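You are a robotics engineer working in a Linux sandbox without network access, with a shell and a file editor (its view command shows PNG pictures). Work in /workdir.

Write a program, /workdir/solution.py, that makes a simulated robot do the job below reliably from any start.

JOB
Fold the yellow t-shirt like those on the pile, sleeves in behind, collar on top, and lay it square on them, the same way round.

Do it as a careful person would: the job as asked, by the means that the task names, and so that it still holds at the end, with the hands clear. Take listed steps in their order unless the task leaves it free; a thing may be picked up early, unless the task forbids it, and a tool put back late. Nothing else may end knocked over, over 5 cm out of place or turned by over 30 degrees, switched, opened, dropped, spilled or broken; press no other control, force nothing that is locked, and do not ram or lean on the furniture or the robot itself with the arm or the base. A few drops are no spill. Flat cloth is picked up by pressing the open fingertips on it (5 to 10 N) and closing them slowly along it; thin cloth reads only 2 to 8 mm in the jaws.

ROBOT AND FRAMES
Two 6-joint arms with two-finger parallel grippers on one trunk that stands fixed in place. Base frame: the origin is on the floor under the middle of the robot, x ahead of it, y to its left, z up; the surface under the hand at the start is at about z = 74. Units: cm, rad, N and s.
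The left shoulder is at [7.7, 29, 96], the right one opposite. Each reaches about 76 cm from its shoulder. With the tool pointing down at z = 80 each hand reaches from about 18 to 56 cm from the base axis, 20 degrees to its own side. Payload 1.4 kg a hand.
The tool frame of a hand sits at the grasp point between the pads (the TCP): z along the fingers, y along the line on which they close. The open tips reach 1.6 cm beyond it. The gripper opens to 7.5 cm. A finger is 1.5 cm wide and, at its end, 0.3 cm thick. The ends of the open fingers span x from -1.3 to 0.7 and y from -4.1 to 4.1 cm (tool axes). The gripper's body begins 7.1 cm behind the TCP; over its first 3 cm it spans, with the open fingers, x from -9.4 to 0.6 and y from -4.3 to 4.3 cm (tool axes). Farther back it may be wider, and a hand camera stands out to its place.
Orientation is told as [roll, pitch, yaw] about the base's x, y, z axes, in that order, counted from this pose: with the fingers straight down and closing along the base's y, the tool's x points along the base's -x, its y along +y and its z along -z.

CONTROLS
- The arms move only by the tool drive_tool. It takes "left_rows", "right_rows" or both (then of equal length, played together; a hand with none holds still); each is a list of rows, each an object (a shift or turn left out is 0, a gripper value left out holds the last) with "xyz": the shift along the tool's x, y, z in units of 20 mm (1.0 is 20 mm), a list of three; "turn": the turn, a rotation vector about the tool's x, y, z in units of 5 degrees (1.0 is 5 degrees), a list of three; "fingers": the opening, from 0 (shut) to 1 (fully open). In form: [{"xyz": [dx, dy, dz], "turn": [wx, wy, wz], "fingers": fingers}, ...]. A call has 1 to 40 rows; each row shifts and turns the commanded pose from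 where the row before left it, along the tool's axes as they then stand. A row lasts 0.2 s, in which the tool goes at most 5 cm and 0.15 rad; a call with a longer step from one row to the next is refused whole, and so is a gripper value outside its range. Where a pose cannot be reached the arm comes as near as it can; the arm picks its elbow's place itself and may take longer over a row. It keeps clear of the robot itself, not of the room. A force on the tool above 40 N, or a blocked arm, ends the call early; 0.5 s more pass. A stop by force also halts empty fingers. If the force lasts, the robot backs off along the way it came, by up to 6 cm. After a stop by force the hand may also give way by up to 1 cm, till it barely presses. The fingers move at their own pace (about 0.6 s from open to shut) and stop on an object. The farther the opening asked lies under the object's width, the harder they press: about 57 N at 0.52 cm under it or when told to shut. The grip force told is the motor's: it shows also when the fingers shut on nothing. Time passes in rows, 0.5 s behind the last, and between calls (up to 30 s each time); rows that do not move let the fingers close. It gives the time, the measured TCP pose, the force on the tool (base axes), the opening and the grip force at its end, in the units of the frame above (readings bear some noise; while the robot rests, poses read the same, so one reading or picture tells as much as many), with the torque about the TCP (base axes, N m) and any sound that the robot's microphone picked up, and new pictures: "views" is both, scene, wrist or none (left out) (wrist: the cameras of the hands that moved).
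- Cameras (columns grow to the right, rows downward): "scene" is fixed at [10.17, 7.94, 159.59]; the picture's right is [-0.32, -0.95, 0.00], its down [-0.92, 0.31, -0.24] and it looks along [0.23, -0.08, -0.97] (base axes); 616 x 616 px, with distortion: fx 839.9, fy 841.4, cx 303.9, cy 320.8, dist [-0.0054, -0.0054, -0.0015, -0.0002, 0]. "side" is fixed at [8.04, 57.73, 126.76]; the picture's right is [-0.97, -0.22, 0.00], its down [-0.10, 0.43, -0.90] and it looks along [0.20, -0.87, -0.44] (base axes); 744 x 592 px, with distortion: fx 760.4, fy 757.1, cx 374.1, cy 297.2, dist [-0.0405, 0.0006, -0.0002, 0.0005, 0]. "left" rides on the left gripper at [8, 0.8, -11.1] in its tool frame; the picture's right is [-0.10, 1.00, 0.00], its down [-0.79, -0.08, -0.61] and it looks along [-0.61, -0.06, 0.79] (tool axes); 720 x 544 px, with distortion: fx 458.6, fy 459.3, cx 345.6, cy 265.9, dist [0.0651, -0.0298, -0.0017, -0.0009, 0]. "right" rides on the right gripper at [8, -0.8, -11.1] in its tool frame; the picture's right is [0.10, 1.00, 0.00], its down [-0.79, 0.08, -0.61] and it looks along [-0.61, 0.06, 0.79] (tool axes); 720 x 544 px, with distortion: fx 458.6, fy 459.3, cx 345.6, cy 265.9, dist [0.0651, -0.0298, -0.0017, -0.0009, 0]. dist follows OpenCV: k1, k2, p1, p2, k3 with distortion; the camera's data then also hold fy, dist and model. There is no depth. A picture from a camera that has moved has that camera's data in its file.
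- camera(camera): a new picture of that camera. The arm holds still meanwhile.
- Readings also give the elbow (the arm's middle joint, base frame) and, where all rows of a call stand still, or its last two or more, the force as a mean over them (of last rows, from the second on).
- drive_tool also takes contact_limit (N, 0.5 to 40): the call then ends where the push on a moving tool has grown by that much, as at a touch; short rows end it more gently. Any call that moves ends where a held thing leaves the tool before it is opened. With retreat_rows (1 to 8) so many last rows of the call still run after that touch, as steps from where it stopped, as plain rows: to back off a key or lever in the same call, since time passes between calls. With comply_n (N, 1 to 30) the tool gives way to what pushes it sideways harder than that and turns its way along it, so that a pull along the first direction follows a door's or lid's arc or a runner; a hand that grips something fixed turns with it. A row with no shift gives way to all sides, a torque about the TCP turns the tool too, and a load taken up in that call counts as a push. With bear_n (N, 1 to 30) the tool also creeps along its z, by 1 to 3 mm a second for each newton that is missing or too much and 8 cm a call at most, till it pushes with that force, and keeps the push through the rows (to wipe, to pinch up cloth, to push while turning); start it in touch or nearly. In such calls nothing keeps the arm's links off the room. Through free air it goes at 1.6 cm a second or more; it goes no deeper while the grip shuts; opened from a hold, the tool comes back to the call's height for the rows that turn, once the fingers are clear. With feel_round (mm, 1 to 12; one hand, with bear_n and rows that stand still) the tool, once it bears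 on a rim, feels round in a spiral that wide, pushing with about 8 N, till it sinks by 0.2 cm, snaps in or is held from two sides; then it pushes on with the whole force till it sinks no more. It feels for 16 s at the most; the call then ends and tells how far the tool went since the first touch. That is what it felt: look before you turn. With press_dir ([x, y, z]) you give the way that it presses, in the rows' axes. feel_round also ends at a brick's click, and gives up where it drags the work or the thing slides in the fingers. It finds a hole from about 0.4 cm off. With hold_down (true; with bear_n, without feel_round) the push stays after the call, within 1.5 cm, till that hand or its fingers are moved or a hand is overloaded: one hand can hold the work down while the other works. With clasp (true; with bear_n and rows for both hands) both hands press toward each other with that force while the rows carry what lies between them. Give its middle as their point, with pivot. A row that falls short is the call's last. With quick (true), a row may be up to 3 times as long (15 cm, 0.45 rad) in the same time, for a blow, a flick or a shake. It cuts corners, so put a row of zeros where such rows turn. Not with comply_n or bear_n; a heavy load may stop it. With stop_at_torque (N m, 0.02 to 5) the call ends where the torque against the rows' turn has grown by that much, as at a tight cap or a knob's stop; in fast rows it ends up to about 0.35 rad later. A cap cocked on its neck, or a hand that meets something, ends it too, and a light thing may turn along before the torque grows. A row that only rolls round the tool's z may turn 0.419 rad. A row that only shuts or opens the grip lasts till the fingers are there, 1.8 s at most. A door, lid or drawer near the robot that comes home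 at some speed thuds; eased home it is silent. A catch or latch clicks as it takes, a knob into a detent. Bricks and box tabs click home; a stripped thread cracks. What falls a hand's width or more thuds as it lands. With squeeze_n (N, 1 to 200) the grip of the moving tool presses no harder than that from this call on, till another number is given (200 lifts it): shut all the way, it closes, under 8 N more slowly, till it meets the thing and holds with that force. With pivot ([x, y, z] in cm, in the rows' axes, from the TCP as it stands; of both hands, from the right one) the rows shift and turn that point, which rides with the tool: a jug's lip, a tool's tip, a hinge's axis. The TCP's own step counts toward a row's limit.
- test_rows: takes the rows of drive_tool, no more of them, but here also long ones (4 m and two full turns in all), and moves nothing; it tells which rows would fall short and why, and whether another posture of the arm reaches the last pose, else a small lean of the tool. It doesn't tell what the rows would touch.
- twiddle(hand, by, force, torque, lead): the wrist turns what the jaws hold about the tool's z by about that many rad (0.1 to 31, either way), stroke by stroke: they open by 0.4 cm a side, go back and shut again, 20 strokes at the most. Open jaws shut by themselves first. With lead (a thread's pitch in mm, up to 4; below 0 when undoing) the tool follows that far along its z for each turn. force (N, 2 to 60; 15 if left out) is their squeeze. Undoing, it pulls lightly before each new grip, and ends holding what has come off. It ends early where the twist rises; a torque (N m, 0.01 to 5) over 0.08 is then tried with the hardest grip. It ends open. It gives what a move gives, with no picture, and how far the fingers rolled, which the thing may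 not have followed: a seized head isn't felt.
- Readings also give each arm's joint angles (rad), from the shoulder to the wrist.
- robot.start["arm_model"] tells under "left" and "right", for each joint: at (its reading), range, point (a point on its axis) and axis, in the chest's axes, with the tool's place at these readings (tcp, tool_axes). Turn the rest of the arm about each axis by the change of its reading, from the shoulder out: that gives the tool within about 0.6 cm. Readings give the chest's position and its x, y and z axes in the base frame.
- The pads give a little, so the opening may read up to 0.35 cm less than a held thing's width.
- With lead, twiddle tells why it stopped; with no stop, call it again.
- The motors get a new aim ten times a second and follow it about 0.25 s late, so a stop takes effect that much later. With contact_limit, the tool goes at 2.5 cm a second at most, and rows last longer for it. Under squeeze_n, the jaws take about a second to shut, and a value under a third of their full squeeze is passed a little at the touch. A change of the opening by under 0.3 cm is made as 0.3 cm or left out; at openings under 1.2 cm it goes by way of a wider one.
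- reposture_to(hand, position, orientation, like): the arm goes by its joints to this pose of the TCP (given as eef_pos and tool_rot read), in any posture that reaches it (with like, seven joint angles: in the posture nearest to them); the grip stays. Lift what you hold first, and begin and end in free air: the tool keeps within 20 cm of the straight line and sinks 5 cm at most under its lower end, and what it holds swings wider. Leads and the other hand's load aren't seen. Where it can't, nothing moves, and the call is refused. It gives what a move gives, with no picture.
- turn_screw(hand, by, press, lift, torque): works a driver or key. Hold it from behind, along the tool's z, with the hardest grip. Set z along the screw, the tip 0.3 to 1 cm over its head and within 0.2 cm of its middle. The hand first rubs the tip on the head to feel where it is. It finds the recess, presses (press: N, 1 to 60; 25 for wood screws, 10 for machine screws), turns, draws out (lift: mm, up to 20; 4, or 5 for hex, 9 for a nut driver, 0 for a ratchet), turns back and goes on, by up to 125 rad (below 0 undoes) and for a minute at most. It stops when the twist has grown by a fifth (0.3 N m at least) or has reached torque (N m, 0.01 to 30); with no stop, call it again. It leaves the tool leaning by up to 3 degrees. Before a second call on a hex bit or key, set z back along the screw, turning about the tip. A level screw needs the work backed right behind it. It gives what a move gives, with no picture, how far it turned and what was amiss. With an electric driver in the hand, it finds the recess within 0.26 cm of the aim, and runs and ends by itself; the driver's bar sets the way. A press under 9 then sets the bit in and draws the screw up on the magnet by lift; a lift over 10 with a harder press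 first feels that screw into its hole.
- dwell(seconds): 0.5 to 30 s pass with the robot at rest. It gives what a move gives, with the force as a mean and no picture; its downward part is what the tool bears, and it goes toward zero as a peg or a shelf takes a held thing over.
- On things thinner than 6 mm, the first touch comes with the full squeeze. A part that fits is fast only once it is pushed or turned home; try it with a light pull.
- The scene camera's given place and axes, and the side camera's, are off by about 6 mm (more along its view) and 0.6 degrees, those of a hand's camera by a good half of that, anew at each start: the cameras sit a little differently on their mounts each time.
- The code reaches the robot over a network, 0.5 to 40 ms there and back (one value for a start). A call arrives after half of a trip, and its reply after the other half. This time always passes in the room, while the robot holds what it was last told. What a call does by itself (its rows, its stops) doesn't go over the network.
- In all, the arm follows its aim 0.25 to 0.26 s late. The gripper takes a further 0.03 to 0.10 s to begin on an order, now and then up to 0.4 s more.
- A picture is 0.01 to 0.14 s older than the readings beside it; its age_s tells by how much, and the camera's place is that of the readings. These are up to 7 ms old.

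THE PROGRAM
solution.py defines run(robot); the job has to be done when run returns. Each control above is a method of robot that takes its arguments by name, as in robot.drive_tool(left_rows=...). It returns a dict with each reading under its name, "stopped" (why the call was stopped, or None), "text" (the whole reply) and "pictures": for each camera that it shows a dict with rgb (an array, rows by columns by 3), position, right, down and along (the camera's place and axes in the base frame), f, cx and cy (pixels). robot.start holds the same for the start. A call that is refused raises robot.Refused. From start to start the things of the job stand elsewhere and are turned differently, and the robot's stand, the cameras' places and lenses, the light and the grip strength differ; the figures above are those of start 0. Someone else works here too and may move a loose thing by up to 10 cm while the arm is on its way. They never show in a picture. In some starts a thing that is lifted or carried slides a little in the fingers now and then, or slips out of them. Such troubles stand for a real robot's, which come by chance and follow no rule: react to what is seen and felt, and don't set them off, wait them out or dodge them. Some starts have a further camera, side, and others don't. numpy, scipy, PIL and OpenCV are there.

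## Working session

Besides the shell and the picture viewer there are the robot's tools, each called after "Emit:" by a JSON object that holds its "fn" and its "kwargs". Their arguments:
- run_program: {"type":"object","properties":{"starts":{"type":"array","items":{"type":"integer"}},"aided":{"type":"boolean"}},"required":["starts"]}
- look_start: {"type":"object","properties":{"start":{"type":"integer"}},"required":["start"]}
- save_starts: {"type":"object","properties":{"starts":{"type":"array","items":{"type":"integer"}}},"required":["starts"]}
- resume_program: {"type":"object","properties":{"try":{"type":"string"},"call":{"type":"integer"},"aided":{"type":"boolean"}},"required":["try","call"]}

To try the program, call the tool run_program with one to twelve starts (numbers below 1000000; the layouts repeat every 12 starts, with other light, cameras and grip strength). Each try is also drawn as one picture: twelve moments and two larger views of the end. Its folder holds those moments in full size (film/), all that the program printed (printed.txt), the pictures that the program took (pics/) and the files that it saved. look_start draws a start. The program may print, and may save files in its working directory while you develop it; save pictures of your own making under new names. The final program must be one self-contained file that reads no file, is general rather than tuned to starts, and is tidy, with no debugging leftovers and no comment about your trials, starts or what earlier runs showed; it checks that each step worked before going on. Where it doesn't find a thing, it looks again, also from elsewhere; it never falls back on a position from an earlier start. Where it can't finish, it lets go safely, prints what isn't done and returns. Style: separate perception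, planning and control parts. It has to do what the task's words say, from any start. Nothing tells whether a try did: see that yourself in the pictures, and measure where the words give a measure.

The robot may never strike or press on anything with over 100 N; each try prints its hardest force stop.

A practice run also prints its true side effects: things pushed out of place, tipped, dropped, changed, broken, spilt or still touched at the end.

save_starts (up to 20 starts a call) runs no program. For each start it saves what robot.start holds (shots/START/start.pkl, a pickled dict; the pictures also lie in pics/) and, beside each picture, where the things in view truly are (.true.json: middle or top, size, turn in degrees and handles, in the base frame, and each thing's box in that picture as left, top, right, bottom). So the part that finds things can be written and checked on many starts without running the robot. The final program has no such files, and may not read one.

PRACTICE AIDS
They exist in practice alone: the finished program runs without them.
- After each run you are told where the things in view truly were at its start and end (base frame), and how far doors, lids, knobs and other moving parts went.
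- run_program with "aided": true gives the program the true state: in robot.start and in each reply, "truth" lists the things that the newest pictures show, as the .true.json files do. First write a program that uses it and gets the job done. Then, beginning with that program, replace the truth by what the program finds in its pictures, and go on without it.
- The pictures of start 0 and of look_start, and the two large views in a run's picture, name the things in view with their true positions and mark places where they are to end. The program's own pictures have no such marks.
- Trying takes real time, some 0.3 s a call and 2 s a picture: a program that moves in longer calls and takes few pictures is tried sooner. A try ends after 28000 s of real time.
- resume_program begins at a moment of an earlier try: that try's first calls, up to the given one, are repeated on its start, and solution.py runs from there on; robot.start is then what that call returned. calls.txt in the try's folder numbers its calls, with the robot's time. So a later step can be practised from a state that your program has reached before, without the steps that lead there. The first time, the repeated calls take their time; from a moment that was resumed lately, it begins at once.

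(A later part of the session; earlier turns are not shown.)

View /workdir/v/a.jpg

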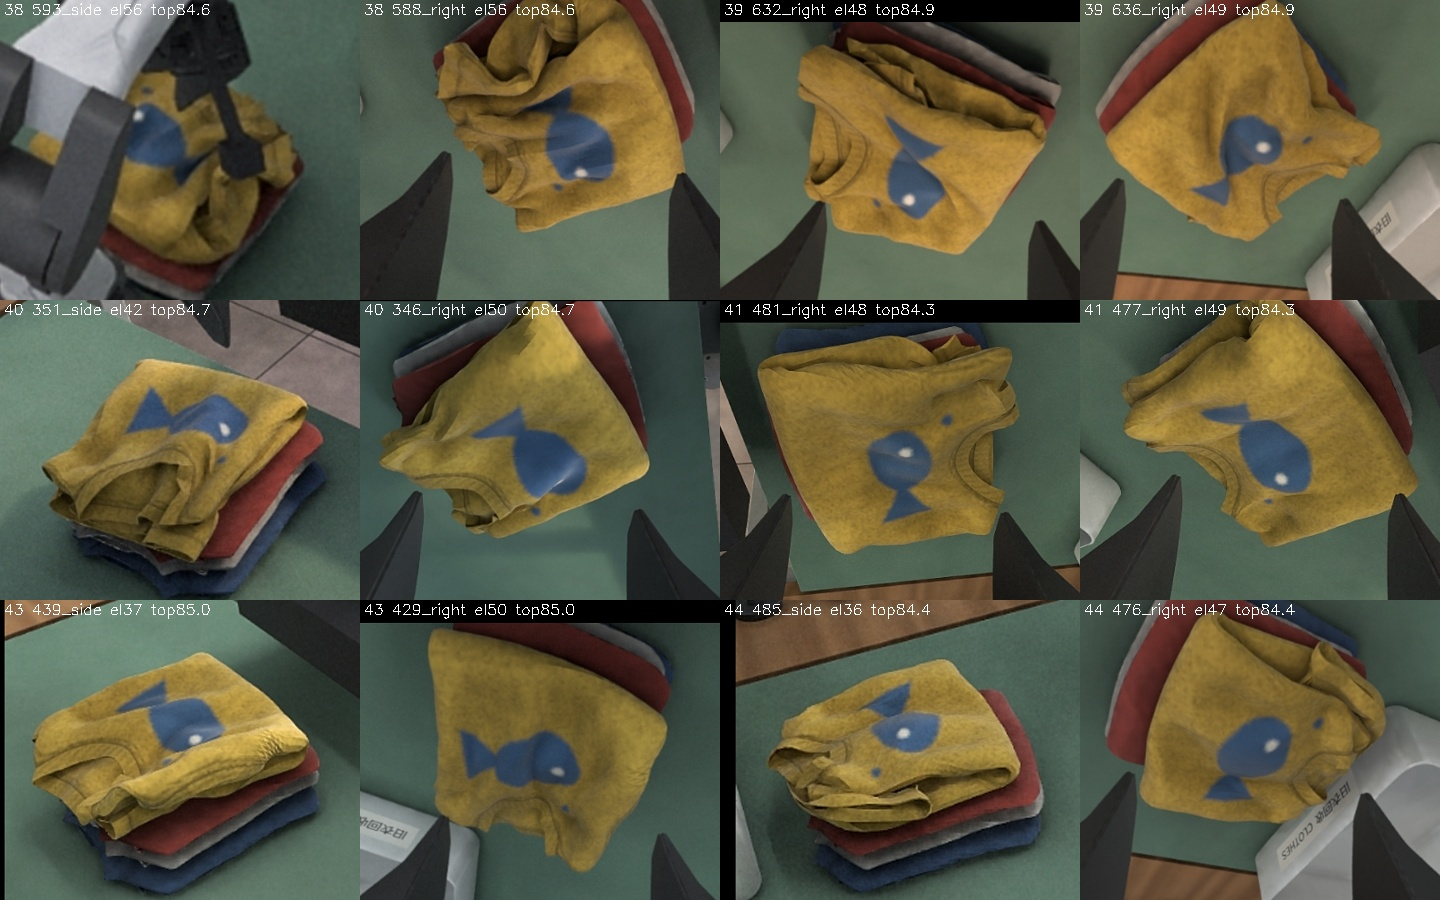

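```bash
cd /workdir; cat src/h_job.py src/g_skills.py
```

```text
# ======================================================================================
# The job
# ======================================================================================

class Job:
    """Each step looks at the shirt, checks the step before it, acts, and returns the step that comes next."""

    MAX_STEPS = 120

    def __init__(self, robot):
        self.start, self.refused = robot.start, robot.Refused
        self.start = start_of(robot)  # DEV
        models = {hand: ArmModel(self.start, hand) for hand in HANDS}
        self.room = Room()
        planner = MotionPlanner(models, self.room)
        self.arms = Arms(robot, planner, Calibration(models))
        self.eyes = Eyes(self.arms, self.room)
        self.hands = Hands(self.arms, self.eyes)
        self.grasps, self.sites, self.recogniser = Grasps(planner), Sites(planner), Recogniser()
        self.lays = []           # the names of the lays since the last trouble
        self.lane = None         # of the last lay
        self.flaps = 0           # so many side folds since the shirt lay flat
        self.expected = None     # how the shirt is to lie when it is flat
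        self.hem = None          # where it lay as the shoulders were folded over it
        self.deeper = {}         # so much is added to each hand's bite of the packet, after it took too little
        self.refusals = Counter()

    def run(self):
        step, misses = self.get_bearings, 0
        step = restore(self) or step  # DEV
        for _ in range(self.MAX_STEPS):
            if checkpoint(self, step): return True  # DEV
            try:
                step, misses = step(), 0
            except (Trouble, self.refused) as trouble:
                log("  TROUBLE", trouble)  # DEV
                self.grasps.failed += [(hand, pinch.place) for hand, pinch in self.hands.tried.items()]
                misses = misses + 1 if isinstance(trouble, Missed) else 0
                if not 0 < misses < 3:
                    self.let_go()
                    step = self.spread if self.room.pile else self.get_bearings
            if step is None:
                return True
        return False

    def passes(self, check, *faults):
        """Faults are 1 at their limits. Each refusal makes that check a little milder, so the job comes to an end."""
        passed = max(faults) < 1 + 0.1 * self.refusals[check]
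        self.refusals[check] += not passed
        return passed

    def let_go(self):
        """After trouble: cloth that still hangs from a hand is laid on the table."""
        hanging = [hand for hand in self.hands.held if self.arms.opening(hand) > Hands.EMPTY
                   and self.arms.tip(hand)[2] > TABLE_Z + 10]
        with suppress(Trouble, self.refused):
            self.hands.release([hand for hand in HANDS if hand not in hanging[:1]])
            if hanging:
                self.lays = []
                self.eyes.park([OTHER[hanging[0]]])
                self.lay_by_one_tip(self.arms.tip(hanging[0])[:2])
        with suppress(Trouble, self.refused):
            self.hands.release()

    def get_bearings(self):
        views = [View(name, picture) for name, picture in self.start["pictures"].items()]
        for view in views:
            self.room.add(view)
        self.room.update()
        views = self.eyes.calibrate(self.eyes.survey(2.0).centre) + self.eyes.scan_table()
        self.find_pile(find_patch(views, RED, 5.0, self.room.heights < TABLE_Z + Room.WALL))
        return self.spread

    def find_pile(self, near):
        if near is None:
            raise Trouble("the pile is not in sight")
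        self.room.pile = pile_in(self.eyes.survey_stack(RED, near))
        self.room.update()
        log("  PILE", show(self.room.pile))  # DEV

    # Spreading the shirt out, face down with its collar toward the robot

    def best_hang(self, top, earlier):
        """The hang that leads soonest to a flat shirt, with its grasp; earlier are the lays before it, the last first."""
        layout, yoke = self.recogniser.recognise(top)
        grasp = self.grasps.for_hang(top, SHOULDER_HANG, yoke) if earlier[:1] != [SHOULDER_HANG.name] else None
        options = [(0.7 * grasp.cost, SHOULDER_HANG, grasp)] if grasp else []
        for hang in OTHER_HANGS:
            grasp = self.grasps.for_hang(top, hang, layout)
            if grasp and earlier[:3].count(hang.name) < 2:
                lane_cost = self.sites.lane(hang.lay(), HANDS, hang.width)[1]
                cost = hang.detour + 0.7 * grasp.cost + 0.2 * lane_cost + 1.5 * earlier[:2].count(hang.name)
                if lane_cost < CRAMPED:
                    options.append((cost, hang, grasp))
        return min(options, key=lambda option: option[0])[1:] if options else None

    def spread(self, top=None):
        top = top or self.eyes.survey(0.6 if self.lane else 2.0)
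        two_handed = list(takewhile(lambda name: name != BY_ONE_TIP.name, reversed(self.lays)))
        best = self.best_hang(top, two_handed) if len(two_handed) < 11 else None
        if best:
            return self.hang(top, *best)
        if two_handed and two_handed.count(BY_APEX.name) < 2:
            grasp = self.grasps.apex(top, self.lane.axis)
            log("  APEX", round(grasp.gap, 1), round(grasp.cost, 1))  # DEV
            if grasp.cost < AWKWARD and grasp.gap > 14:
                self.lay_by_both_hands(top, grasp, BY_APEX, grasp.gap + 3)
                return self.spread
        if self.lays[-2:] == [BY_ONE_TIP.name] * 2:
            grasp = self.grasps.ends(top, self.lane.axis)
            log("  ENDS", round(grasp.gap, 1), round(grasp.cost, 1))  # DEV
            if grasp.cost < AWKWARD and grasp.gap > 28:
                self.lay_by_both_hands(top, grasp, BY_BOTH_ENDS, 45)
                return self.spread
        hand_costs = {hand: self.sites.lane(BY_ONE_TIP, [hand], 0)[1] for hand in HANDS}
        grasp = self.grasps.tip(top, self.lane.origin if self.lays and not two_handed else top.centre,
                                {hand: cost - min(hand_costs.values()) for hand, cost in hand_costs.items()})
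        self.hands.take(top, grasp)
        self.lay_by_one_tip(grasp.frame.origin)
        return self.spread

    def lay_by_one_tip(self, place):
        """The point that hung lowest comes to lie at the lane's far end; it is mostly a corner."""
        self.lane, self.hands.gap = self.sites.lane(BY_ONE_TIP, self.hands.held, 0)[0], 0.0
        log("  LAY tip", show(self.lane))  # DEV
        self.hands.lift(BY_ONE_TIP, Frame(place, 0.0), self.lane)
        self.lay_down(BY_ONE_TIP)

    def lay_by_both_hands(self, top, grasp, lay, width):
        lane, cost = self.sites.lane(lay, HANDS, width)
        log("  LAY", lay.name, show(lane), round(cost, 1))  # DEV
        self.hands.take(top, grasp)
        self.hands.lift(lay, grasp.frame, lane)
        self.lane = lane if abs(self.hands.gap - width) < 4 else self.sites.lane(lay, HANDS, self.hands.gap)[0]
        if self.lane is not lane: log("  RELANE", show(self.lane))  # DEV
        self.lay_down(lay)

    def lay_down(self, lay):
        self.hands.lay(lay, self.lane)
        self.lays.append(lay.name)
        self.hands.tried, self.grasps.failed = {}, []

    def hang(self, top, hang, grasp):
        self.lay_by_both_hands(top, grasp, hang.lay(), hang.width)
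        if hang.detour:
            return self.spread
        self.expected = Layout(self.lane.to_table(hang.laid(np.zeros(2))), self.lane.turn + np.pi, np.zeros((0, 2)))
        return self.check_flat

    def check_flat(self):
        top = self.eyes.survey()
        body = self.expected.fitted(top, sleeves=False).fitted(top, sleeves=False)
        cloth = body.to_local(top.points)
        sleeves = [np.sum(side * cloth[:, 1] > Shirt.HEM[1] + 1) * top.grid.step ** 2 for side in (1, -1)]
        log("  FLAT", show(body), np.round(sleeves), top.print_at)  # DEV
        if min(sleeves) < 10 or top.print_at is not None or not self.passes("flat", body.misfit / 0.5):
            return self.lay_again(top)
        self.expected, self.flaps = body, 0
        self.lays = []
        return self.fold_sides(top)

    def lay_again(self, top):
        """Hanging by the shoulders once more mostly smooths the shirt, unless its collar has turned over."""
        yoke = Yoke.near(top, self.expected.to_table(Shirt.NECK), self.expected.turn)
        reach = np.ptp(self.expected.to_local(top.outline)[:, 0])
        log("  AGAIN", round(yoke.misfit, 2), round(reach, 1))  # DEV
        worth_it = reach > 35.0 and yoke.misfit < 0.6 and self.lays[-3:] != [SHOULDER_HANG.name] * 3
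        grasp = self.grasps.for_hang(top, SHOULDER_HANG, yoke if worth_it and yoke.face < 0 else None)
        return self.hang(top, SHOULDER_HANG, grasp) if grasp else self.spread(top)

    # Folding

    def fold_sides(self, top=None):
        top, body = top or self.eyes.survey(), self.expected
        flap = Flap.due(top, body)
        log("  WIDTHS", widths(body.to_local(top.outline)))  # DEV
        if flap is None:
            return self.fold_in_half(top)
        if self.flaps >= 7:
            raise Trouble("the sides do not stay folded in")
        log("  FLAP", flap.spot.point, round(flap.line, 1), round(flap.slack, 1))  # DEV
        grasp = self.grasps.either_hand(flap.spot.pinch(top, body.to_table))
        (pinch,) = grasp.pinches.values()
        self.hands.take(top, grasp)
        self.hands.turn_over(flap.path(body, pinch), pinch.place)
        self.flaps += 1
        return self.fold_sides

    def fold_in_half(self, top):
        """Takes the shoulders over to the hem: the sleeves end inside, and the collar on top, away from the robot."""
        strip = Packet.around(top, self.expected.turn)
        log("  STRIP", show(strip))  # DEV
        if not self.passes("strip", *np.abs(strip.size - (37.5, 17.8)) / 2.5, (1 - strip.filled) / 0.16):
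            raise Trouble("the sides are not folded in neatly")
        corner = replace(STRIP_SHOULDER, point=strip.size / 2 - (1.8, 1.6))
        grasp = self.grasps.either_way([spot.pinch(top, strip.to_table, height=0.6, scoop=0.08) for spot in corner.pair()])
        lane = Frame(grasp.frame.origin, strip.turn + np.pi)
        held = strip.to_local(lane.origin)
        self.hands.take(top, grasp, lane)
        self.hands.gap += 0.3
        self.hands.fold_along(lane, SHOULDER_LIFT)
        guess = Hem(strip.to_table((HEM_DRAW - strip.size[0] / 2, 0)), lane.turn, strip.size[1])
        self.hem = guess.seen_in(self.arms.view("scene"))
        log("  HALVE", show(lane), "held", held, "hem", guess.to_local(self.hem.origin), round(self.hem.width, 1))  # DEV
        self.hands.fold_along(Frame(self.hem.to_table((0, -held[1])), lane.turn), halving_path(held[0] - strip.size[0] / 2 + 0.7))
        self.hands.release(away_from=lane.to_table((-50, 0)))
        self.deeper = dict.fromkeys(HANDS, 0.0)
        return self.lay_on_pile

    # Laying the folded shirt on the pile

    def lay_on_pile(self):
        """Takes the packet by its sides, and lays it on the pile from its fold on."""
        first_try = not any(self.deeper.values())
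        if first_try:
            self.find_pile(self.room.pile.origin)
        top = self.eyes.survey(1.5)
        packet, pile = Packet.around(top, self.hem.turn), self.room.pile
        log("  PACKET", show(packet), top.print_at is not None and packet.to_local(top.print_at))  # DEV
        if top.print_at is None or not self.passes("packet", *np.abs(packet.size - pile.size - 0.8) / 3.0, (1 - packet.filled) / 0.18):
            raise Trouble("the shirt is not folded neatly")
        grasp = self.grasps.packet_sides(top, packet, self.hem, self.deeper, pile.turn)
        self.hands.take(top, grasp)
        missed = self.hands.left_behind(grasp.frame) if first_try else []
        tlog(self.arms)  # DEV
        if missed:
            self.deeper.update({hand: self.deeper[hand] + 1.2 for hand in missed})
            self.hands.bear([(grasp.frame, 0, 1.5, 0.0)], 2.0)
            self.hands.release(away_from=grasp.frame.origin, sweep=2.0)
            raise Missed("a pinch left the lower half of the packet behind")
        held = packet.to_local(grasp.frame.origin)
        drop, level = held[0] + packet.size[0] / 2 + 0.5, pile.height + 1.0
        lane = Frame(pile.to_table(held - [drop - 0.5, 0]), pile.turn)
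        raising = raising_path(level + drop + 3)
        ahead, height, pitch = raising[-1]
        raised = Frame(grasp.frame.to_table((ahead, 0)), grasp.frame.turn)
        self.hands.bear([(grasp.frame, *point) for point in raising]
                        + [(raised.toward(lane, part), 0, height, pitch) for part in (0.33, 0.67, 1)], 2.5)
        self.hands.bear([(lane, *point) for point in lowering_path(drop, level)], 2.0)
        self.hands.release(away_from=lane.to_table((drop, 0)), sweep=2.0)
        return self.inspect

    def inspect(self):
        """Ends the job where the shirt lies neatly on the pile; else it is taken off again."""
        pile = self.room.pile
        top = self.eyes.survey_stack(YELLOW, pile.origin)
        packet = Packet.around(top, pile.turn)
        edges = np.abs(np.abs(pile.to_local(packet.corners())) - pile.size / 2)
        log("  FINAL", show(packet), pile.to_local(packet.origin), np.degrees(wrap(packet.turn - pile.turn)).round(1), "edges", edges.max().round(1), top.print_at is not None and packet.to_local(top.print_at))  # DEV
        if CFG.get('again'): return self.take_off_pile(top)  # DEV
        log("  UNCOVERED", round(uncovered(top), 1)); snap(self.arms)  # DEV
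        faults = edges.max() / 2.5, (1 - packet.filled) / 0.15, packet.stray / 1.5, uncovered(top) / 3.5
        if top.print_at is None or not self.passes("final", *faults):
            return self.take_off_pile(top)
        self.eyes.park()
        return None

    def take_off_pile(self, top):
        pile = self.room.pile
        place = top.points[length(top.points - (top.centre + pile.origin) / 2).argmin()]
        grasp = self.grasps.either_hand(Pinch(place, left_of(pile.axis), 4.5, pile.height + 3.0, 0.0, floor=pile.height))
        self.hands.take(top, grasp)
        self.hands.carry([(grasp.frame, 0, pile.height + 28)], 2.5)
        self.lays = []
        self.lay_by_one_tip(place)
        return self.spread


def run(robot):
    if not Job(robot).run():
        print("The shirt is not folded and laid on the pile.")


# ======================================================================================
# Control: looking
# ======================================================================================

class Eyes:
    """Moves the cameras to where they can see, and hands their views to perception."""

    AREA = Grid((8, -62), (92, 76), 0.15)
    STEEP = (0.0, -0.3, 0.0)
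    FILL_POSTURES = (STEEP, (1.2, -0.1, 0.25), (-1.2, -0.1, -0.25), STEEP)
    STACK_POSTURES = FILL_POSTURES[:3] + ((0.6, 0.35, 0.0), (-0.6, 0.35, 0.0))
    SCAN = (((36, -36), (-0.5, -0.2, 0)), ((58, -12), (0, 0, 0)), ((36, 38), (0.5, -0.2, 0)), ((58, 24), (0, 0, 0)))
< truncated lines 288-308 >
...        try:
                    self.arms.move({hand: goals[hand]})
                except NoWay:
                    self.arms.go_home(hand)
                    self.arms.move({hand: goals[hand][-1]})

    def look(self, hand, target, distance=40.0, posture=STEEP):
        self.park([OTHER[hand]])
        goal = self.planner.viewpoint(hand, target, distance, posture, self.arms.told[OTHER[hand]])
        self.arms.move({hand: [self.rise(hand), goal]})
        self.arms.settle([hand])
        return self.arms.view(hand)

    def nearer_hand(self, point):
        return min(HANDS, key=lambda hand: self.planner.arms[hand].distance(point))

    def look_around(self, targets):
        """Views of targets (place, height, distance, posture) that can be had; they add to the map of the room."""
        views = []
        for place, height, distance, posture in targets:
            try:
                views.append(self.look(self.nearer_hand(place), above(place, height), distance, posture))
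            except Trouble:
                log("  skipped a view")  # DEV
                continue
            self.room.add(views[-1])
        self.room.update()
        return views

    def scan_table(self):
        return self.look_around((place, 0, 48, posture) for place, posture in self.SCAN)

    def survey(self, height=0.6):
        """The whole shirt from above."""
        self.park()
        top = TopView(self.AREA, height).add(self.arms.view("scene"))
        if self.AREA.area(top.shirt_mask()) < 20:
            for view in self.scan_table():
                top.add(view)
        for posture in self.FILL_POSTURES:
            spots = top.blind_spots()
            if not spots:
                break
            view = self.look(self.nearer_hand(spots[0]), above(spots[0], 0), posture=posture)
            shift, agreement = top.offset(view, spots[0], 14, 3.0)
            log("  fill", spots[0], shift, round(agreement, 2))  # DEV
            if agreement > 0.2:
                view.position = view.position + np.r_[shift, 0]
            top.add(view)
        top.finish()
        dump(self.arms, top)  # DEV
        return top

    def survey_stack(self, colour, near):
        """The top shirt of the pile from above."""
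        views = []
        for posture in self.STACK_POSTURES:
            if len(views) < 3:
                views += self.look_around([(near, 5, 48, posture)])
        if len(views) < 2:
            raise Trouble("there is no view of the pile")
        top = top_of_stack(views, colour, near)
        for posture in self.FILL_POSTURES[:2]:
            for view in self.look_around((spot, top.height, 42, posture) for spot in top.blind_spots()[:1]):
                top.add(view).finish()
        dump(self.arms, top)  # DEV
        return top

    def sees_cloth(self, hand, place):
        """Whether the hand's camera shows more of the shirt than of the table at that place."""
        classes = self.arms.view(hand).from_above(Grid.around(place, 0.6, 0.15), 0.4)[0]
        log("  peek", hand, np.sum(classes == YELLOW), np.sum(classes == TABLE))  # DEV
        return np.sum(classes == YELLOW) > np.sum(classes == TABLE)

    def calibrate(self, centre):
        """Views the shirt from many sides, to learn the cameras' and the joints' errors and the table's extent."""
        self.park()
        views = [self.arms.view("scene")]
        for hand in HANDS:
            for *posture, distance in self.CALIBRATION_POSTURES:
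                try:
                    views.append(self.look(hand, above(centre, 2), distance, posture))
                except Trouble:
                    log("  skipped a view")  # DEV
                    continue
        used = self.arms.calibration.fit(views, centre)
        log("  used", "".join(name[0] for name in used), {k: np.r_[np.degrees(e[:6]), e[6:9]] if len(e) > 6 else np.r_[np.degrees(e[:3]), e[3:]] for k, e in self.arms.calibration.errors.items()})  # DEV
        self.arms.recalibrate()
        self.room.seen[:] = False
        for view in views:
            self.room.add(view)
        self.room.update()
        return views


# ======================================================================================
# Control: handling cloth
# ======================================================================================

@dataclass
class Hold:
    """How a hand stood as it took hold, against the grasp's frame."""
    ahead: float
    yaw: float
    lean: np.ndarray
    outward: float


class Hands:
    """Takes, carries and lays cloth."""

    HOVER = 4.5
    EMPTY = 0.06         # jaws that read less hold nothing
    FIRM = 0.14          # a hold that reads less would slip

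    def __init__(self, arms, eyes):
        self.arms, self.eyes, self.planner = arms, eyes, arms.planner
        self.held = {}       # a Hold for each hand that holds cloth
        self.gap = 0.0       # between the hands
        self.tried = {}      # the pinches last asked for

    def aim(self, top, pinches):
        """Brings the hands over their pinches; returns the pinches as close views correct them."""
        axes, cost = self.planner.pinch_axes(pinches)
        log("  pinch", {h: (p.place, np.degrees(wrap(yaw_and_lean(axes[h])[0] - heading(p.outward) + np.pi / 2) % np.pi + np.pi / 2).round() % 180 - 90, np.degrees(yaw_and_lean(axes[h])[1]).round()) for h, p in pinches.items()}, round(cost, 2))  # DEV
        mark([p.place for p in pinches.values()])  # DEV
        self.eyes.park([hand for hand in HANDS if hand not in pinches])
        self.arms.move_freely({hand: [self.eyes.rise(hand), Goal(above(pinch.middle, pinch.floor + TRAVEL), fingers=pinch.opening / JAW),
                                      Goal(above(pinch.middle, pinch.height + self.HOVER), axes[hand])]
                               for hand, pinch in pinches.items()})
        self.arms.settle(pinches)
        corrected = {}
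        for hand, pinch in pinches.items():
            view = self.arms.view(hand)
            shift, agreement = top.offset(view, pinch.place, 8, 2.5)
            steepness = unit(view.position - above(pinch.place, 0))[2]
            log("  close", hand, shift, round(agreement, 2))  # DEV
            corrected[hand] = replace(pinch, place=pinch.place - shift * steepness ** 3 * np.clip(4 * agreement - 0.8, 0, 1))
        return corrected

    def pinch(self, hand, pinch, patience=4):
        """From just above the cloth: presses the open fingertips on it and closes them along it."""
        closing = unit(self.arms.told[hand][1][:2, 1])
        sweep = -closing * np.sign(closing @ pinch.outward) * pinch.opening / 2
        skid = 1.5 * self.arms.told[hand][1][:2, 2]       # of leaning fingers, as they are pressed down
        self.arms.shift({hand: above(pinch.place - sweep - skid, pinch.height + 2.2) - self.arms.tip(hand)}, speed=0.8,
                        fingers={hand: pinch.opening / JAW})
        tip, axes = self.arms.told[hand]
        creep = np.interp(self.planner.arms[hand].distance(tip), (28, 40), (0.17, 0.32))      # in a row; less near the shoulder
        wait = [(tip, axes, None)] * min(34, math.ceil(patience + (tip[2] - TABLE_Z - pinch.floor) / creep))
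        sinking = math.sin(pinch.scoop) * pinch.opening / 2 + 0.1       # keeps the outer finger down as it closes
        shut = [(tip + np.r_[sweep, -sinking] * part, axes, pinch.opening / JAW * (1 - part)) for part in np.linspace(0.2, 1, 5)]
        self.arms.play({hand: wait + shut}, bear_n=6.0, press_dir=(axes.T @ -UP).tolist())

    def take(self, top, grasp, frame=None):
        """Makes the grasp's pinches; one that takes too little is made again, deeper.

        From then on the hands move with the frame, which is the grasp's own if none is given."""
        frame, self.tried = frame or grasp.frame, grasp.pinches
        if grasp.cost > 3 * AWKWARD:
            raise Trouble("no hold on the shirt is within reach")
        for hand, pinch in self.aim(top, grasp.pinches).items():
            yaw, lean = yaw_and_lean(self.arms.told[hand][1])
            self.held[hand] = Hold(frame.to_local(grasp.pinches[hand].place)[0], yaw - frame.turn,
                                   frame.to_local(frame.origin + lean), heading(pinch.outward) - frame.turn)
            for attempt in range(3):
                deeper = replace(pinch, place=pinch.place - 0.7 * attempt * pinch.outward, opening=pinch.opening + 0.9 * attempt)
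                self.pinch(hand, deeper, 4 + 3 * attempt)
                if self.arms.opening(hand) >= self.FIRM:
                    break
                log("  weak", hand, self.arms.opening(hand))  # DEV
                self.open([hand])
                self.arms.shift({hand: 2.5 * UP})
            else:
                self.release()
                raise Missed("a pinch took no hold")
        self.gap = np.ptp([frame.to_local(pinch.place)[1] for pinch in grasp.pinches.values()])
        log("  HELD", [self.arms.opening(hand) for hand in self.held], round(self.gap, 1))  # DEV

    def move(self, goals, speed):
        self.arms.move(goals, speed)
        if min(self.arms.opening(hand) for hand in self.held) < self.EMPTY:
            raise Trouble("the shirt slipped out of the fingers")

    def goal(self, hand, lane, ahead, height):
        """Two hands go side by side across the lane, and turn with it."""
        return Goal(above(lane.to_table((ahead, SIDE[hand] * self.gap / 2)), height),
                    yaw=self.held[hand].yaw + lane.turn if len(self.held) > 1 else None)

    def carry(self, stations, speed):
        """Takes hanging cloth through stations (lane, so far ahead, so high)."""
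        self.move({hand: [self.goal(hand, *station) for station in stations] for hand in self.held}, speed)

    def fold_along(self, lane, path):
        """As the held edge turns over, each hand's yaw goes over into its mirror image, so the corners stay flat."""
        def goal(hand, ahead, height, turned):
            plain = self.goal(hand, lane, ahead + self.held[hand].ahead * (1 - 2 * turned), height)
            return replace(plain, yaw=plain.yaw - turned * wrap(2 * self.held[hand].yaw + np.pi),
                           lean=-0.15 * lane.axis if turned > 0.6 else None)
        self.move({hand: [goal(hand, *point) for point in path] for hand in HANDS}, 2.5)

    def bear(self, stations, speed):
        """Takes a packet through stations (lane, so far ahead, so high, pitch); the hands keep their lean besides."""
        def goal(hand, lane, ahead, height, pitch):
            return replace(self.goal(hand, lane, ahead, height),
                           lean=lane.to_table(self.held[hand].lean + (pitch, 0)) - lane.origin)
        self.move({hand: [goal(hand, *station) for station in stations] for hand in HANDS}, speed)

    def left_behind(self, lane):
        """Lifts the sides of a packet a little. Returns the hands under which a layer stays on the table."""
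        places, missed = {hand: self.arms.tip(hand)[:2] for hand in HANDS}, []
        for hand in HANDS:
            inward = -SIDE[hand] * left_of(lane.axis)
            self.bear([(Frame(lane.origin + 4 * inward, lane.turn), 0, 5, 0.0)], 2.0)
            if self.eyes.sees_cloth(hand, places[hand] + 2.9 * lane.axis + 0.3 * inward):
                missed.append(hand)
        return missed

    def stretch(self, widest):
        """Draws the hands apart till the cloth holds them back, then gives a little."""
        while True:
            line = self.arms.told["left"][0] - self.arms.told["right"][0]
            shifts = {hand: 0.6 * SIDE[hand] * unit(line) for hand in HANDS}
            if length(line) > widest or length(line) - length(self.arms.tip("left") - self.arms.tip("right")) > 0.9 \
                    or any(self.planner.violation(hand, tip + shifts[hand], axes, 0.3) > 0.3
                           for hand, (tip, axes) in self.arms.told.items()):
                break
            self.arms.shift(shifts)
        log("  GAP", round(self.gap, 1), round(length(line), 1))  # DEV
        self.gap = length(line) - 1.2

    def carry_along(self, lay, stations, speed):
        """Carries the cloth through the stations of a lay, which is shortened where it is out of reach."""
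        for part in (1.0, 0.9):
            with suppress(NoWay):
                return self.carry(stations(lay.shortened(part).path), speed)
            log("  SHORTER", part)  # DEV
        return self.carry(stations(lay.shortened(0.8).path), speed)

    def lift(self, lay, start, lane):
        """Lifts the held cloth from the frame start to the far end of the lane; two hands pull it taut there."""
        def stations(path):
            far_end = Frame(lane.to_table((path[0][0], 0)), lane.turn)
            return [(start.toward(far_end, part), 0, max(rise * path[0][1], lifted * (1 - part ** 2)))
                    for part, rise in ((0, 0.15), (0.25, 0.55), (0.6, 0.9), (1, 1))]

        lifted = min(self.arms.told[hand][0][2] for hand in self.held) - TABLE_Z
        for hold in self.held.values():
            hold.yaw += flip_twist(hold.outward)
        self.carry_along(lay, stations, 3.5)
        if len(self.held) > 1:
            self.stretch(lay.widest)

    def lay(self, lay, lane):
        """Lays the hanging cloth along the lane and lets go."""
        self.carry_along(lay, lambda path: [(lane, *point) for point in path], 3.0)
        self.release(away_from=lane.to_table(lay.cover.mean(0)))

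    def turn_over(self, path, start):
        """Takes one hand along a path, with the fingers pointing back to where they took hold, and lets go."""
        (hand,) = self.held
        yaw = yaw_and_lean(self.arms.told[hand][1])[0]
        self.move({hand: [Goal(tip, yaw=yaw, lean=0.6 * unit(start - path[-1, :2])) for tip in path]}, 2.0)
        self.release(away_from=start)

    def open(self, hands):
        self.arms.shift({hand: np.zeros(3) for hand in hands},
                        fingers={hand: max(2.5, self.arms.opening(hand)) / JAW for hand in hands})

    def release(self, hands=HANDS, away_from=None, sweep=3.5):
        """Lets go. The open fingers then sweep so far away from that place, which smooths the pinched edge."""
        hands = [hand for hand in hands if self.held.pop(hand, None) is not None]
        if not hands:
            return
        self.open(hands)
        goals = {}
        for hand in hands:
            tip, axes = self.arms.told[hand]
            end = tip + 0.4 * UP
            if away_from is not None:
                end[:2] += sweep * unit(tip[:2] - away_from)
                end[0] = max(end[0], min(tip[0], NEAREST))
            yaw, lean = yaw_and_lean(axes)
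            goals[hand] = [Goal(end, yaw=yaw, lean=lean), Goal(end + 6 * UP, yaw=yaw)]
        try:
            self.arms.move(goals, 1.5)
        except NoWay:
            self.arms.shift({hand: 6 * UP for hand in hands})
```

```bash
cd /workdir; cat src/e_tasks.py
```

```text
# ======================================================================================
# Planning: where to take the shirt
# ======================================================================================

WAIST_WIDTH = 17.0   # of the shirt with its sides folded in; it spreads a little as it is folded in half
HEM_WIDTH = 19.0
NARROWEST_GAP = 9.6  # between two hands that pinch side by side
AWKWARD = 5.0        # pinches that cost more are not tried
CRAMPED = 22.0       # nor are lanes that cost more


def tip_pinch(top, toward):
    """A pinch of the cloth's farthest point that way."""
    tip = top.outline[(top.outline @ toward).argmax()]
    outward = unit(tip - top.points[length(top.points - tip) < 3.5].mean(0))
    return Pinch(tip - 3.2 * outward, outward, 4.2, 1.0, strictness=3.0)


def edge_at(top, point, outward):
    """Where a line through point leaves the cloth."""
    line = point + np.arange(-5, 5, 0.1)[:, None] * outward
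    inside = top.grid.sample(top.depth, line) > 0
    return line[np.flatnonzero(inside)[-1]] if inside.any() else point


def corner_near(top, point, outward):
    """The point of the outline near that one which stands out farthest."""
    away = length(top.outline - point)
    near = away < max(5.0, away.min() + 1)
    return top.outline[near][(top.outline[near] @ outward - 0.15 * away[near]).argmax()]


@dataclass
class Spot:
    """A place to pinch on an edge or at a corner, in the frame of the shirt; the pinch takes in so deep a bite."""
    point: tuple
    outward: tuple
    find: callable = edge_at
    bite: float = 2.2
    strictness: float = 3.0

    def on(self, side):
        return replace(self, point=np.multiply(self.point, (1, side)), outward=unit(self.outward) * (1, side))

    def pair(self):
        return self.on(1), self.on(-1)

    @property
    def held(self):
        return self.point - self.bite * self.outward

    def pinch(self, top, place, **options):
        """The pinch on the cloth as it is seen; place tells where points of the shirt lie on the table."""
        outward = unit(place(self.point - 0.5 * self.outward) - place(self.point - 1.5 * self.outward))
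        edge = self.find(top, place(self.point), outward)
        return Pinch(edge - self.bite * outward, outward, self.bite + 1.3, strictness=self.strictness, **options)


SHOULDER = Spot((14.6, 12.5), (0.87, 0.49), strictness=2.0)
HEM_CORNER = Spot(Shirt.HEM, (-1, 1), corner_near)
CUFF_CORNER = Spot(Shirt.CUFF, (0.16, 1), corner_near)
SLEEVE = Spot((6.0, 21.0), (0, 1), edge_at, 2.2, 6.0)
SIDE_AT_HEM = Spot((-14.5, 14.1), (0, 1), edge_at, 2.0, 6.0)
STRIP_SHOULDER = Spot((16.9, 7.2), (0.9, 0.44), edge_at, 3.0, 6.0)
PACKET_SIDE = Spot((-7.0, 9.0), (0, 1), edge_at, 3.1, 6.0)


@dataclass
class Grasp:
    """Pinches (hand: Pinch) that are made together."""
    pinches: dict
    cost: float = 0.0

    @property
    def gap(self):
        return length(self.pinches["left"].place - self.pinches["right"].place) if len(self.pinches) > 1 else 0.0

    @property
    def frame(self):
        """From between the hands, headed so that the left one is on the left."""
        places = [self.pinches[hand].place for hand in HANDS if hand in self.pinches]
        return Frame(np.mean(places, 0), wrap(heading(places[0] - places[-1]) - np.pi / 2))


def flip_twist(outward):
    """Cloth that lies behind the hands is turned over as it is laid ahead of them, so each pinch is mirrored.

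    This is the turn that it takes, for a pinch that points that way from straight ahead."""
    return -1.2 * math.sin(2 * outward) * (math.cos(outward) > 0)


def cheapest(options):
    return min(options, key=lambda option: option.cost, default=Grasp({}, np.inf))


@dataclass
class Hang:
    """A way to hang the shirt by two spots, the left hand's first. The spots are told with the shirt face up."""
    name: str
    spots: tuple
    then: list           # the pairs of spots that are taken next
    detour: float        # the more lays have to follow it, the greater
    slack: float = 0.0   # so much cloth is left bunched at the hands, to keep the far end within reach
    drag: float = 1.0    # so far the cloth is drawn over the table, which smooths it

    @property
    def width(self):
        return length(self.spots[0].held - self.spots[1].held)

    def laid(self, points):
        """Where points of the shirt come to lie along the lane."""
        left, right = (spot.held for spot in self.spots)
        frame = Frame((left + right) / 2, heading(left - right) - np.pi / 2)
        return frame.to_local(points) * (np.sign(frame.to_local((0, 0))[0]), 1) - (self.slack, 0)

    def lay(self):
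        cover = np.maximum(self.laid(Shirt.EDGE[::4]), (-2 if self.slack else -np.inf, -np.inf))
        depth = cover[:, 0].max()
        sequel = [[(*self.laid(spot.point - 0.5 * spot.outward), heading(self.laid(spot.point) - self.laid(spot.held)))
                   for spot in pair] for pair in self.then]
        path = np.array([(depth + self.drag, depth + 5), (depth + self.drag + 4, depth + 3), (3, 4), (0, 0)]) + (0, self.slack)
        path[-1] = 0, 1.2 + self.slack / 4
        return Lay(self.name, tuple(path), cover, [sequel], self.width + 7)


# Hung by the shoulders with its front toward the robot, the shirt is laid face down, ready for folding.
# The other hangs bring the shoulders to where they can be taken that way round. The last one leaves them
# beyond the right arm's reach, so a hang by the other side follows it.
SHOULDER_HANG = Hang("shoulders", SHOULDER.pair(),
                     [spot.pair() for spot in (SLEEVE, SIDE_AT_HEM, STRIP_SHOULDER, PACKET_SIDE)], 0.0, drag=3.5)
SIDES = {side: (CUFF_CORNER.on(side), HEM_CORNER.on(side)) for side in (1, -1)}
OTHER_HANGS = [Hang("hem", HEM_CORNER.pair(), [SHOULDER.pair()], 3.5, slack=7.0),
               *(Hang("side", spots, [SHOULDER.pair()], 2.0) for spots in (SIDES[1][::-1], SIDES[-1][::-1], SIDES[-1])),
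               Hang("side", SIDES[1], [SIDES[-1]], 6.0)]


class Grasps:
    """Chooses pinches and the hands that make them."""

    def __init__(self, planner):
        self.planner = planner
        self.failed = []         # hand and place of the pinches that came to nothing, as the shirt lies now

    def rated(self, pinches, end_turn=None, hanging=True):
        """With end_turn, the pair of hands will turn to that heading while they hold."""
        grasp = Grasp(pinches)
        if end_turn is not None:
            turn = grasp.frame.turn
            grasp.pinches = {hand: replace(pinch, twist=wrap(end_turn - turn) + hanging * flip_twist(heading(pinch.outward) - turn))
                             for hand, pinch in pinches.items()}
        failed = any(hand in pinches and length(pinches[hand].place - place) < 3 for hand, place in self.failed)
        grasp.cost = self.planner.pinch_axes(grasp.pinches)[1] + AWKWARD * failed
        return grasp

    def either_hand(self, pinch):
        return cheapest([self.rated({hand: pinch}) for hand in HANDS])

    def either_way(self, pinches, end_turn=None):
        return cheapest([self.rated(dict(zip(HANDS, pinches[::order])), end_turn) for order in (1, -1)])

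    def tip(self, top, away_from, hand_costs):
        """One hand at a point of the bundle that lies far from that place."""
        pinches = [tip_pinch(top, toward) for toward in direction(np.radians(np.arange(0, 360, 30)))]
        pinches.sort(key=lambda pinch: -length(pinch.place - away_from))
        options = []
        for pinch in pinches:
            shortfall = length(pinches[0].place - away_from) - length(pinch.place - away_from)
            for hand in HANDS:
                options.append(self.rated({hand: pinch}))
                options[-1].cost += hand_costs[hand] + 0.5 * shortfall
            if cheapest(options).cost < 2.0 + min(hand_costs.values()):
                break
        return cheapest(options)

    def ends(self, top, axis):
        return self.either_way([tip_pinch(top, -axis), tip_pinch(top, axis)], 0.0)

    def packet_sides(self, top, packet, hem, deeper, end_turn):
        """Both sides of the packet, a little behind the collar. Where the upper half overhangs, the bite is the deeper."""
        spots = dict(zip(HANDS, replace(PACKET_SIDE, point=packet.size / 2 - (5.5, 0)).pair()))
        edges = {hand: edge_at(top, packet.to_table(spot.point), SIDE[hand] * left_of(packet.axis)) for hand, spot in spots.items()}
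        overhang = np.array([SIDE[hand] * hem.to_local(edges[hand])[1] - hem.width / 2 for hand in HANDS])
        extra = 1.2 * np.clip(overhang, 0, 2) + [deeper[hand] for hand in HANDS]
        room = length(edges["left"] - edges["right"]) - 2 * PACKET_SIDE.bite - NARROWEST_GAP
        extra = np.minimum(extra * min(1.0, room / (extra.sum() + 1e-6)), 2.6)
        log("  overhang", overhang, "extra", extra)  # DEV
        return self.rated({hand: replace(spots[hand], bite=PACKET_SIDE.bite + more).pinch(top, packet.to_table, height=1.0, scoop=0.25)
                           for hand, more in zip(HANDS, extra)}, end_turn, hanging=False)

    def apex(self, top, axis):
        """The corner that hung lowest between two hands, and the nearer end of the edge that they held."""
        apex = tip_pinch(top, axis)
        options = [self.either_way([apex, tip_pinch(top, side * left_of(axis) - 0.4 * axis)], 0.0) for side in (1, -1)]
        return min(options, key=lambda grasp: grasp.cost + 0.4 * abs(grasp.gap - 24))

    def for_hang(self, top, hang, known):
        """The grasp for that hang, if its spots lie open and within reach; known is a layout or a yoke."""
        spots = [spot.on(known.face) for spot in hang.spots] if known else []
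        if not spots or not all(known.exposed(spot.point) for spot in spots):
            return None
        grasp = self.rated({hand: spot.pinch(top, known.place) for hand, spot in zip(HANDS, spots)}, 0.0)
        log("  option", hang.name, round(grasp.cost, 1), round(np.degrees(grasp.frame.turn)), round(grasp.gap / hang.width, 2))  # DEV
        return grasp if grasp.cost < AWKWARD and abs(grasp.frame.turn) < 2.1 and 0.72 < grasp.gap / hang.width < 1.25 else None


# ======================================================================================
# Planning: where to lay the shirt
# ======================================================================================

@dataclass
class Lay:
    """A way to lay hanging cloth down along a lane, drawing it toward the lane's origin."""
    name: str
    path: tuple          # of the hands: so far ahead, so high
    cover: np.ndarray    # points round where the cloth comes to lie
    sequels: list        # what may follow, each as pairs of pinches (so far ahead, so far left, closing along that heading)
    widest: float = 0.0  # so far the hands may draw apart
    turns: tuple = tuple(range(-30, 31, 5))

    def shortened(self, part):
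        return replace(self, path=tuple(np.multiply(point, part) for point in self.path[:-2]) + self.path[-2:])


def rectangle(near, far, half_width):
    return resample(np.array([(near, half_width), (far, half_width), (far, -half_width), (near, -half_width)]), 28)


BY_ONE_TIP = Lay("tip", ((44, 46), (3, 4), (0, 1.5)), rectangle(-3, 42, 10),
                 [[((-1, 0, 0), (39, 0, 0))], [((39, 0, 0), (-1, 0, 0))]], turns=tuple(range(-90, 91, 10)))
BY_BOTH_ENDS = Lay("ends", ((30, 36), (34, 29), (3, 4), (0, 1.2)), rectangle(-3, 28, 26),
                   [[((24, 12, 0.6), (24, -12, -0.6)), ((-2, 22, -1.2), (-2, -22, 1.2))]], 50.0)
BY_APEX = Lay("apex", ((38, 43), (42, 40), (3, 4), (0, 1.2)), rectangle(-3, 38, 20),
              [[((31, 12, 0.6), (31, -12, -0.6))]], 50.0)


class Sites:
    """Finds places where the shirt lies on bare table and the hands reach what they take next."""

    RADII = np.arange(12.0, 92.0, 2.0)
    CLOSINGS = np.radians(np.arange(0, 180, 15))
    HEIGHTS = np.arange(1.0, 54.0, 4.0)

    def __init__(self, planner):
        self.planner, self.room = planner, planner.room
        arm = planner.arms["left"]
        places = arm.base[:2] + self.RADII[:, None] * [1, 0]

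        def least(tips, axes, cost, reserve=3.3):
            return (cost + 5 * planner.strain("left", *arm.solve(tips[..., None, :], axes), reserve)).min(-1)

        self.pinch_costs = np.array([least(above(places, 0.5), *planner.pinch_postures("left", Pinch(places[0], outward, 0)))
                                     for outward in direction(self.CLOSINGS)])
        leans = np.radians(np.arange(-30, 95, 5))
        axes = tool_axes(0 * leans, leans[:, None] * [1, 0])
        self.carry_costs = np.array([least(above(places, height), axes, 0.15 * leans ** 2, 2.3) for height in self.HEIGHTS])

    def reach_cost(self, hand, places, height=0.5, closing=None):
        """The cost of having a hand there, or of a pinch there that closes along that heading."""
        arm = self.planner.arms[hand]
        if closing is None:
            table, row = self.carry_costs, np.full(places.shape[:-1], np.abs(self.HEIGHTS - height).argmin())
        else:
            table, row = self.pinch_costs, np.round((closing - arm.bearing(places)) / self.CLOSINGS[1]) % len(self.CLOSINGS)
        column = np.interp(arm.distance(places), self.RADII, np.arange(len(self.RADII)))
        return (ndimage.map_coordinates(table, [row, column], order=1) + 2 * np.maximum(NEAREST + 1 - places[..., 0], 0)
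                + 0.7 * np.maximum(26 - self.planner.arms[OTHER[hand]].distance(places), 0))

    def crowding_cost(self, places):
        """Grows as one hand comes near the line along which the other arm reaches out."""
        aside = np.inf
        for hand in HANDS:
            ray, line = direction(self.planner.arms[hand].bearing(places[hand])), places[OTHER[hand]] - places[hand]
            across, beyond = -SIDE[hand] * (line * left_of(ray)).sum(-1), (line * ray).sum(-1)
            aside = np.minimum(aside, across + np.maximum(beyond, 0) / 2)
        return np.interp(aside, (-20, 2, 8, 18, 24), (20, 6, 1.8, 0.4, 0))

    def pair_cost(self, lanes, pair):
        """The cost of the left and the right hand's pinches in each lane."""
        places = {hand: lanes.to_table([pinch])[:, 0] for hand, pinch in zip(HANDS, pair)}
        return self.crowding_cost(places) + sum(self.reach_cost(hand, places[hand], closing=lanes.turn[:, 0] + pinch[2])
                                                for hand, pinch in zip(HANDS, pair))

    def cover_cost(self, lanes, cover):
        points = lanes.to_table(np.vstack([cover, (cover[::4] + cover.mean(0)) / 2]))
        return (0.07 * np.maximum(2.0 - self.room.clearance(points), 0) ** 2
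                + 0.5 * np.maximum(3.0 - self.room.off_pile(above(points, 0)), 0) ** 2).sum(-1)

    def lane(self, lay, hands, gap):
        """The best lane for that lay, and its cost."""
        origins = Grid((24, -30), (52, 50), 1.5).points().reshape(-1, 1, 2)
        lanes = Frame(np.tile(origins, (len(lay.turns), 1, 1)), np.repeat(np.radians(lay.turns), len(origins))[:, None])
        sequel = np.min([sum(self.pair_cost(lanes, pair) for pair in pairs) for pairs in lay.sequels], 0)
        cost = self.cover_cost(lanes, lay.cover) + 0.3 * lanes.turn[:, 0] ** 2 + np.minimum(sequel, 6.4 + sequel / 5)
        for ahead, height in lay.path[:-2] + lay.path[-1:]:
            places = {hand: lanes.to_table([(ahead, SIDE[hand] * gap / 2)])[:, 0] for hand in hands}
            cost += sum(self.reach_cost(hand, places[hand], height) for hand in hands)
            if len(hands) > 1:
                cost += 0.5 * self.crowding_cost(places)
        best = cost.argmin()
        self.parts = self.cover_cost(lanes, lay.cover)[best], sequel[best]  # DEV
        return Frame(lanes.origin[best, 0], lanes.turn[best, 0]), cost[best]


# ======================================================================================
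# Planning: the folds
# ======================================================================================

@dataclass
class Flap:
    """A part of the shirt's side that one hand folds in."""
    spot: Spot
    line: float          # the fold's outer edge is to pass the pinch so far from the shirt's middle
    drift: float         # so far the hand goes toward the collar, which makes the side below it follow
    slack: float         # so much cloth may lie bunched between the fold and the pinch
    overshoot: float     # a narrow flap turns over only if it is first taken so much too far

    @classmethod
    def due(cls, top, body):
        """The flap to fold next: first the sleeves, then what of the sides has not followed them.

        The second side makes up for the width that the first one has left."""
        outline = body.to_local(top.outline)

        def outermost(side, near, far):
            part = outline[(near < outline[:, 0]) & (outline[:, 0] < far)]
            if not len(part):
                raise Trouble("the shirt has shifted")
            return part[side * part[:, 1] > (side * part[:, 1]).max() - 0.4].mean(0)

        def line(side, near, far, width):
            other = abs(outermost(-side, near, far)[1])
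            return width / 2 + (np.clip(0.8 * (width / 2 - other), -1.0, 0.8) if other < width / 2 + 3 else 0.0)

        for side in (1, -1):
            cuff = outermost(side, 1, 15)
            if abs(cuff[1]) > 12.5:
                bunched = np.clip(0.8 + 0.4 * (Shirt.CUFF[1] - abs(cuff[1])), 0.8, 2.4)
                return cls(replace(SLEEVE.on(side), point=cuff), line(side, -2, 10, WAIST_WIDTH), 1.8, bunched, 0.0)
        side = max((1, -1), key=lambda side: abs(outermost(side, -20, -11)[1]))
        if abs(outermost(side, -20, -11)[1]) > HEM_WIDTH / 2 + 1.3:
            corner = outline[(outline @ (-0.6, side) * (outline[:, 0] < -8)).argmax()]
            return cls(replace(SIDE_AT_HEM.on(side), point=corner + (4.5, 0)), line(side, -20, -11, HEM_WIDTH), 0.5, 0.0, 4.0)
        return None

    def path(self, body, pinch):
        """A low arch over the line of the fold."""
        start = body.to_local(pinch.place)
        across = max(2 * (abs(start[1]) - self.line) - 1.0 + self.slack, 3.0)
        farthest = across + self.overshoot
        peak = 2.6 + 0.3 * farthest
        arch = [(0.17 * farthest, 0.55 * peak), (0.5 * farthest, peak)]
        arch += [(farthest, peak - 0.3), (farthest - 0.8, 3.5)] if self.overshoot else [(0.87 * across, 0.65 * peak + 0.3)]
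        inward, heights = np.array(arch + [(across, 2.1)]).T
        return above(body.to_table(start + np.c_[self.drift * np.minimum(inward / across, 1), -np.sign(start[1]) * inward]), heights)


# Paths of two hands along a lane: so far ahead, so high, and a third figure for the hands' attitude.

HEM_DRAW = 6.7       # about so far the hem follows as the shoulders are lifted
SHOULDER_LIFT = (0, 4, 0.0), (-1, 9, 0.1), (-2.5, 13, 0.2)


def halving_path(end):
    """Takes the lifted shoulders over, to end so far ahead; the third figure is how far they have turned over."""
    return (end - 19, 14, 0.4), (end - 12, 14.5, 0.5), (end - 6, 11.5, 0.7), (end - 2, 6.5, 0.9), (end, 2.8, 1.0)


def raising_path(height):
    """Peels a packet off the table; the third figure pitches the fingers along with it."""
    return (0, 6, 0.2), (-2, 11, 0.5), (-5, height, 0.8)


def lowering_path(drop, base):
    """Sets a packet's fold, which hangs so far under the hands, on its base and lays the packet forward."""
    arc = [(drop * math.cos(angle), base + 0.5 + (drop - 1) * math.sin(angle), pitch) for angle, pitch in ((1.2, 0.7), (0.85, 0.5))]
    return [(0, base + drop - 0.5, 0.8), *arc, (0.88 * drop, base + 7, 0.3), (drop, base + 2.5, 0.0)]
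```

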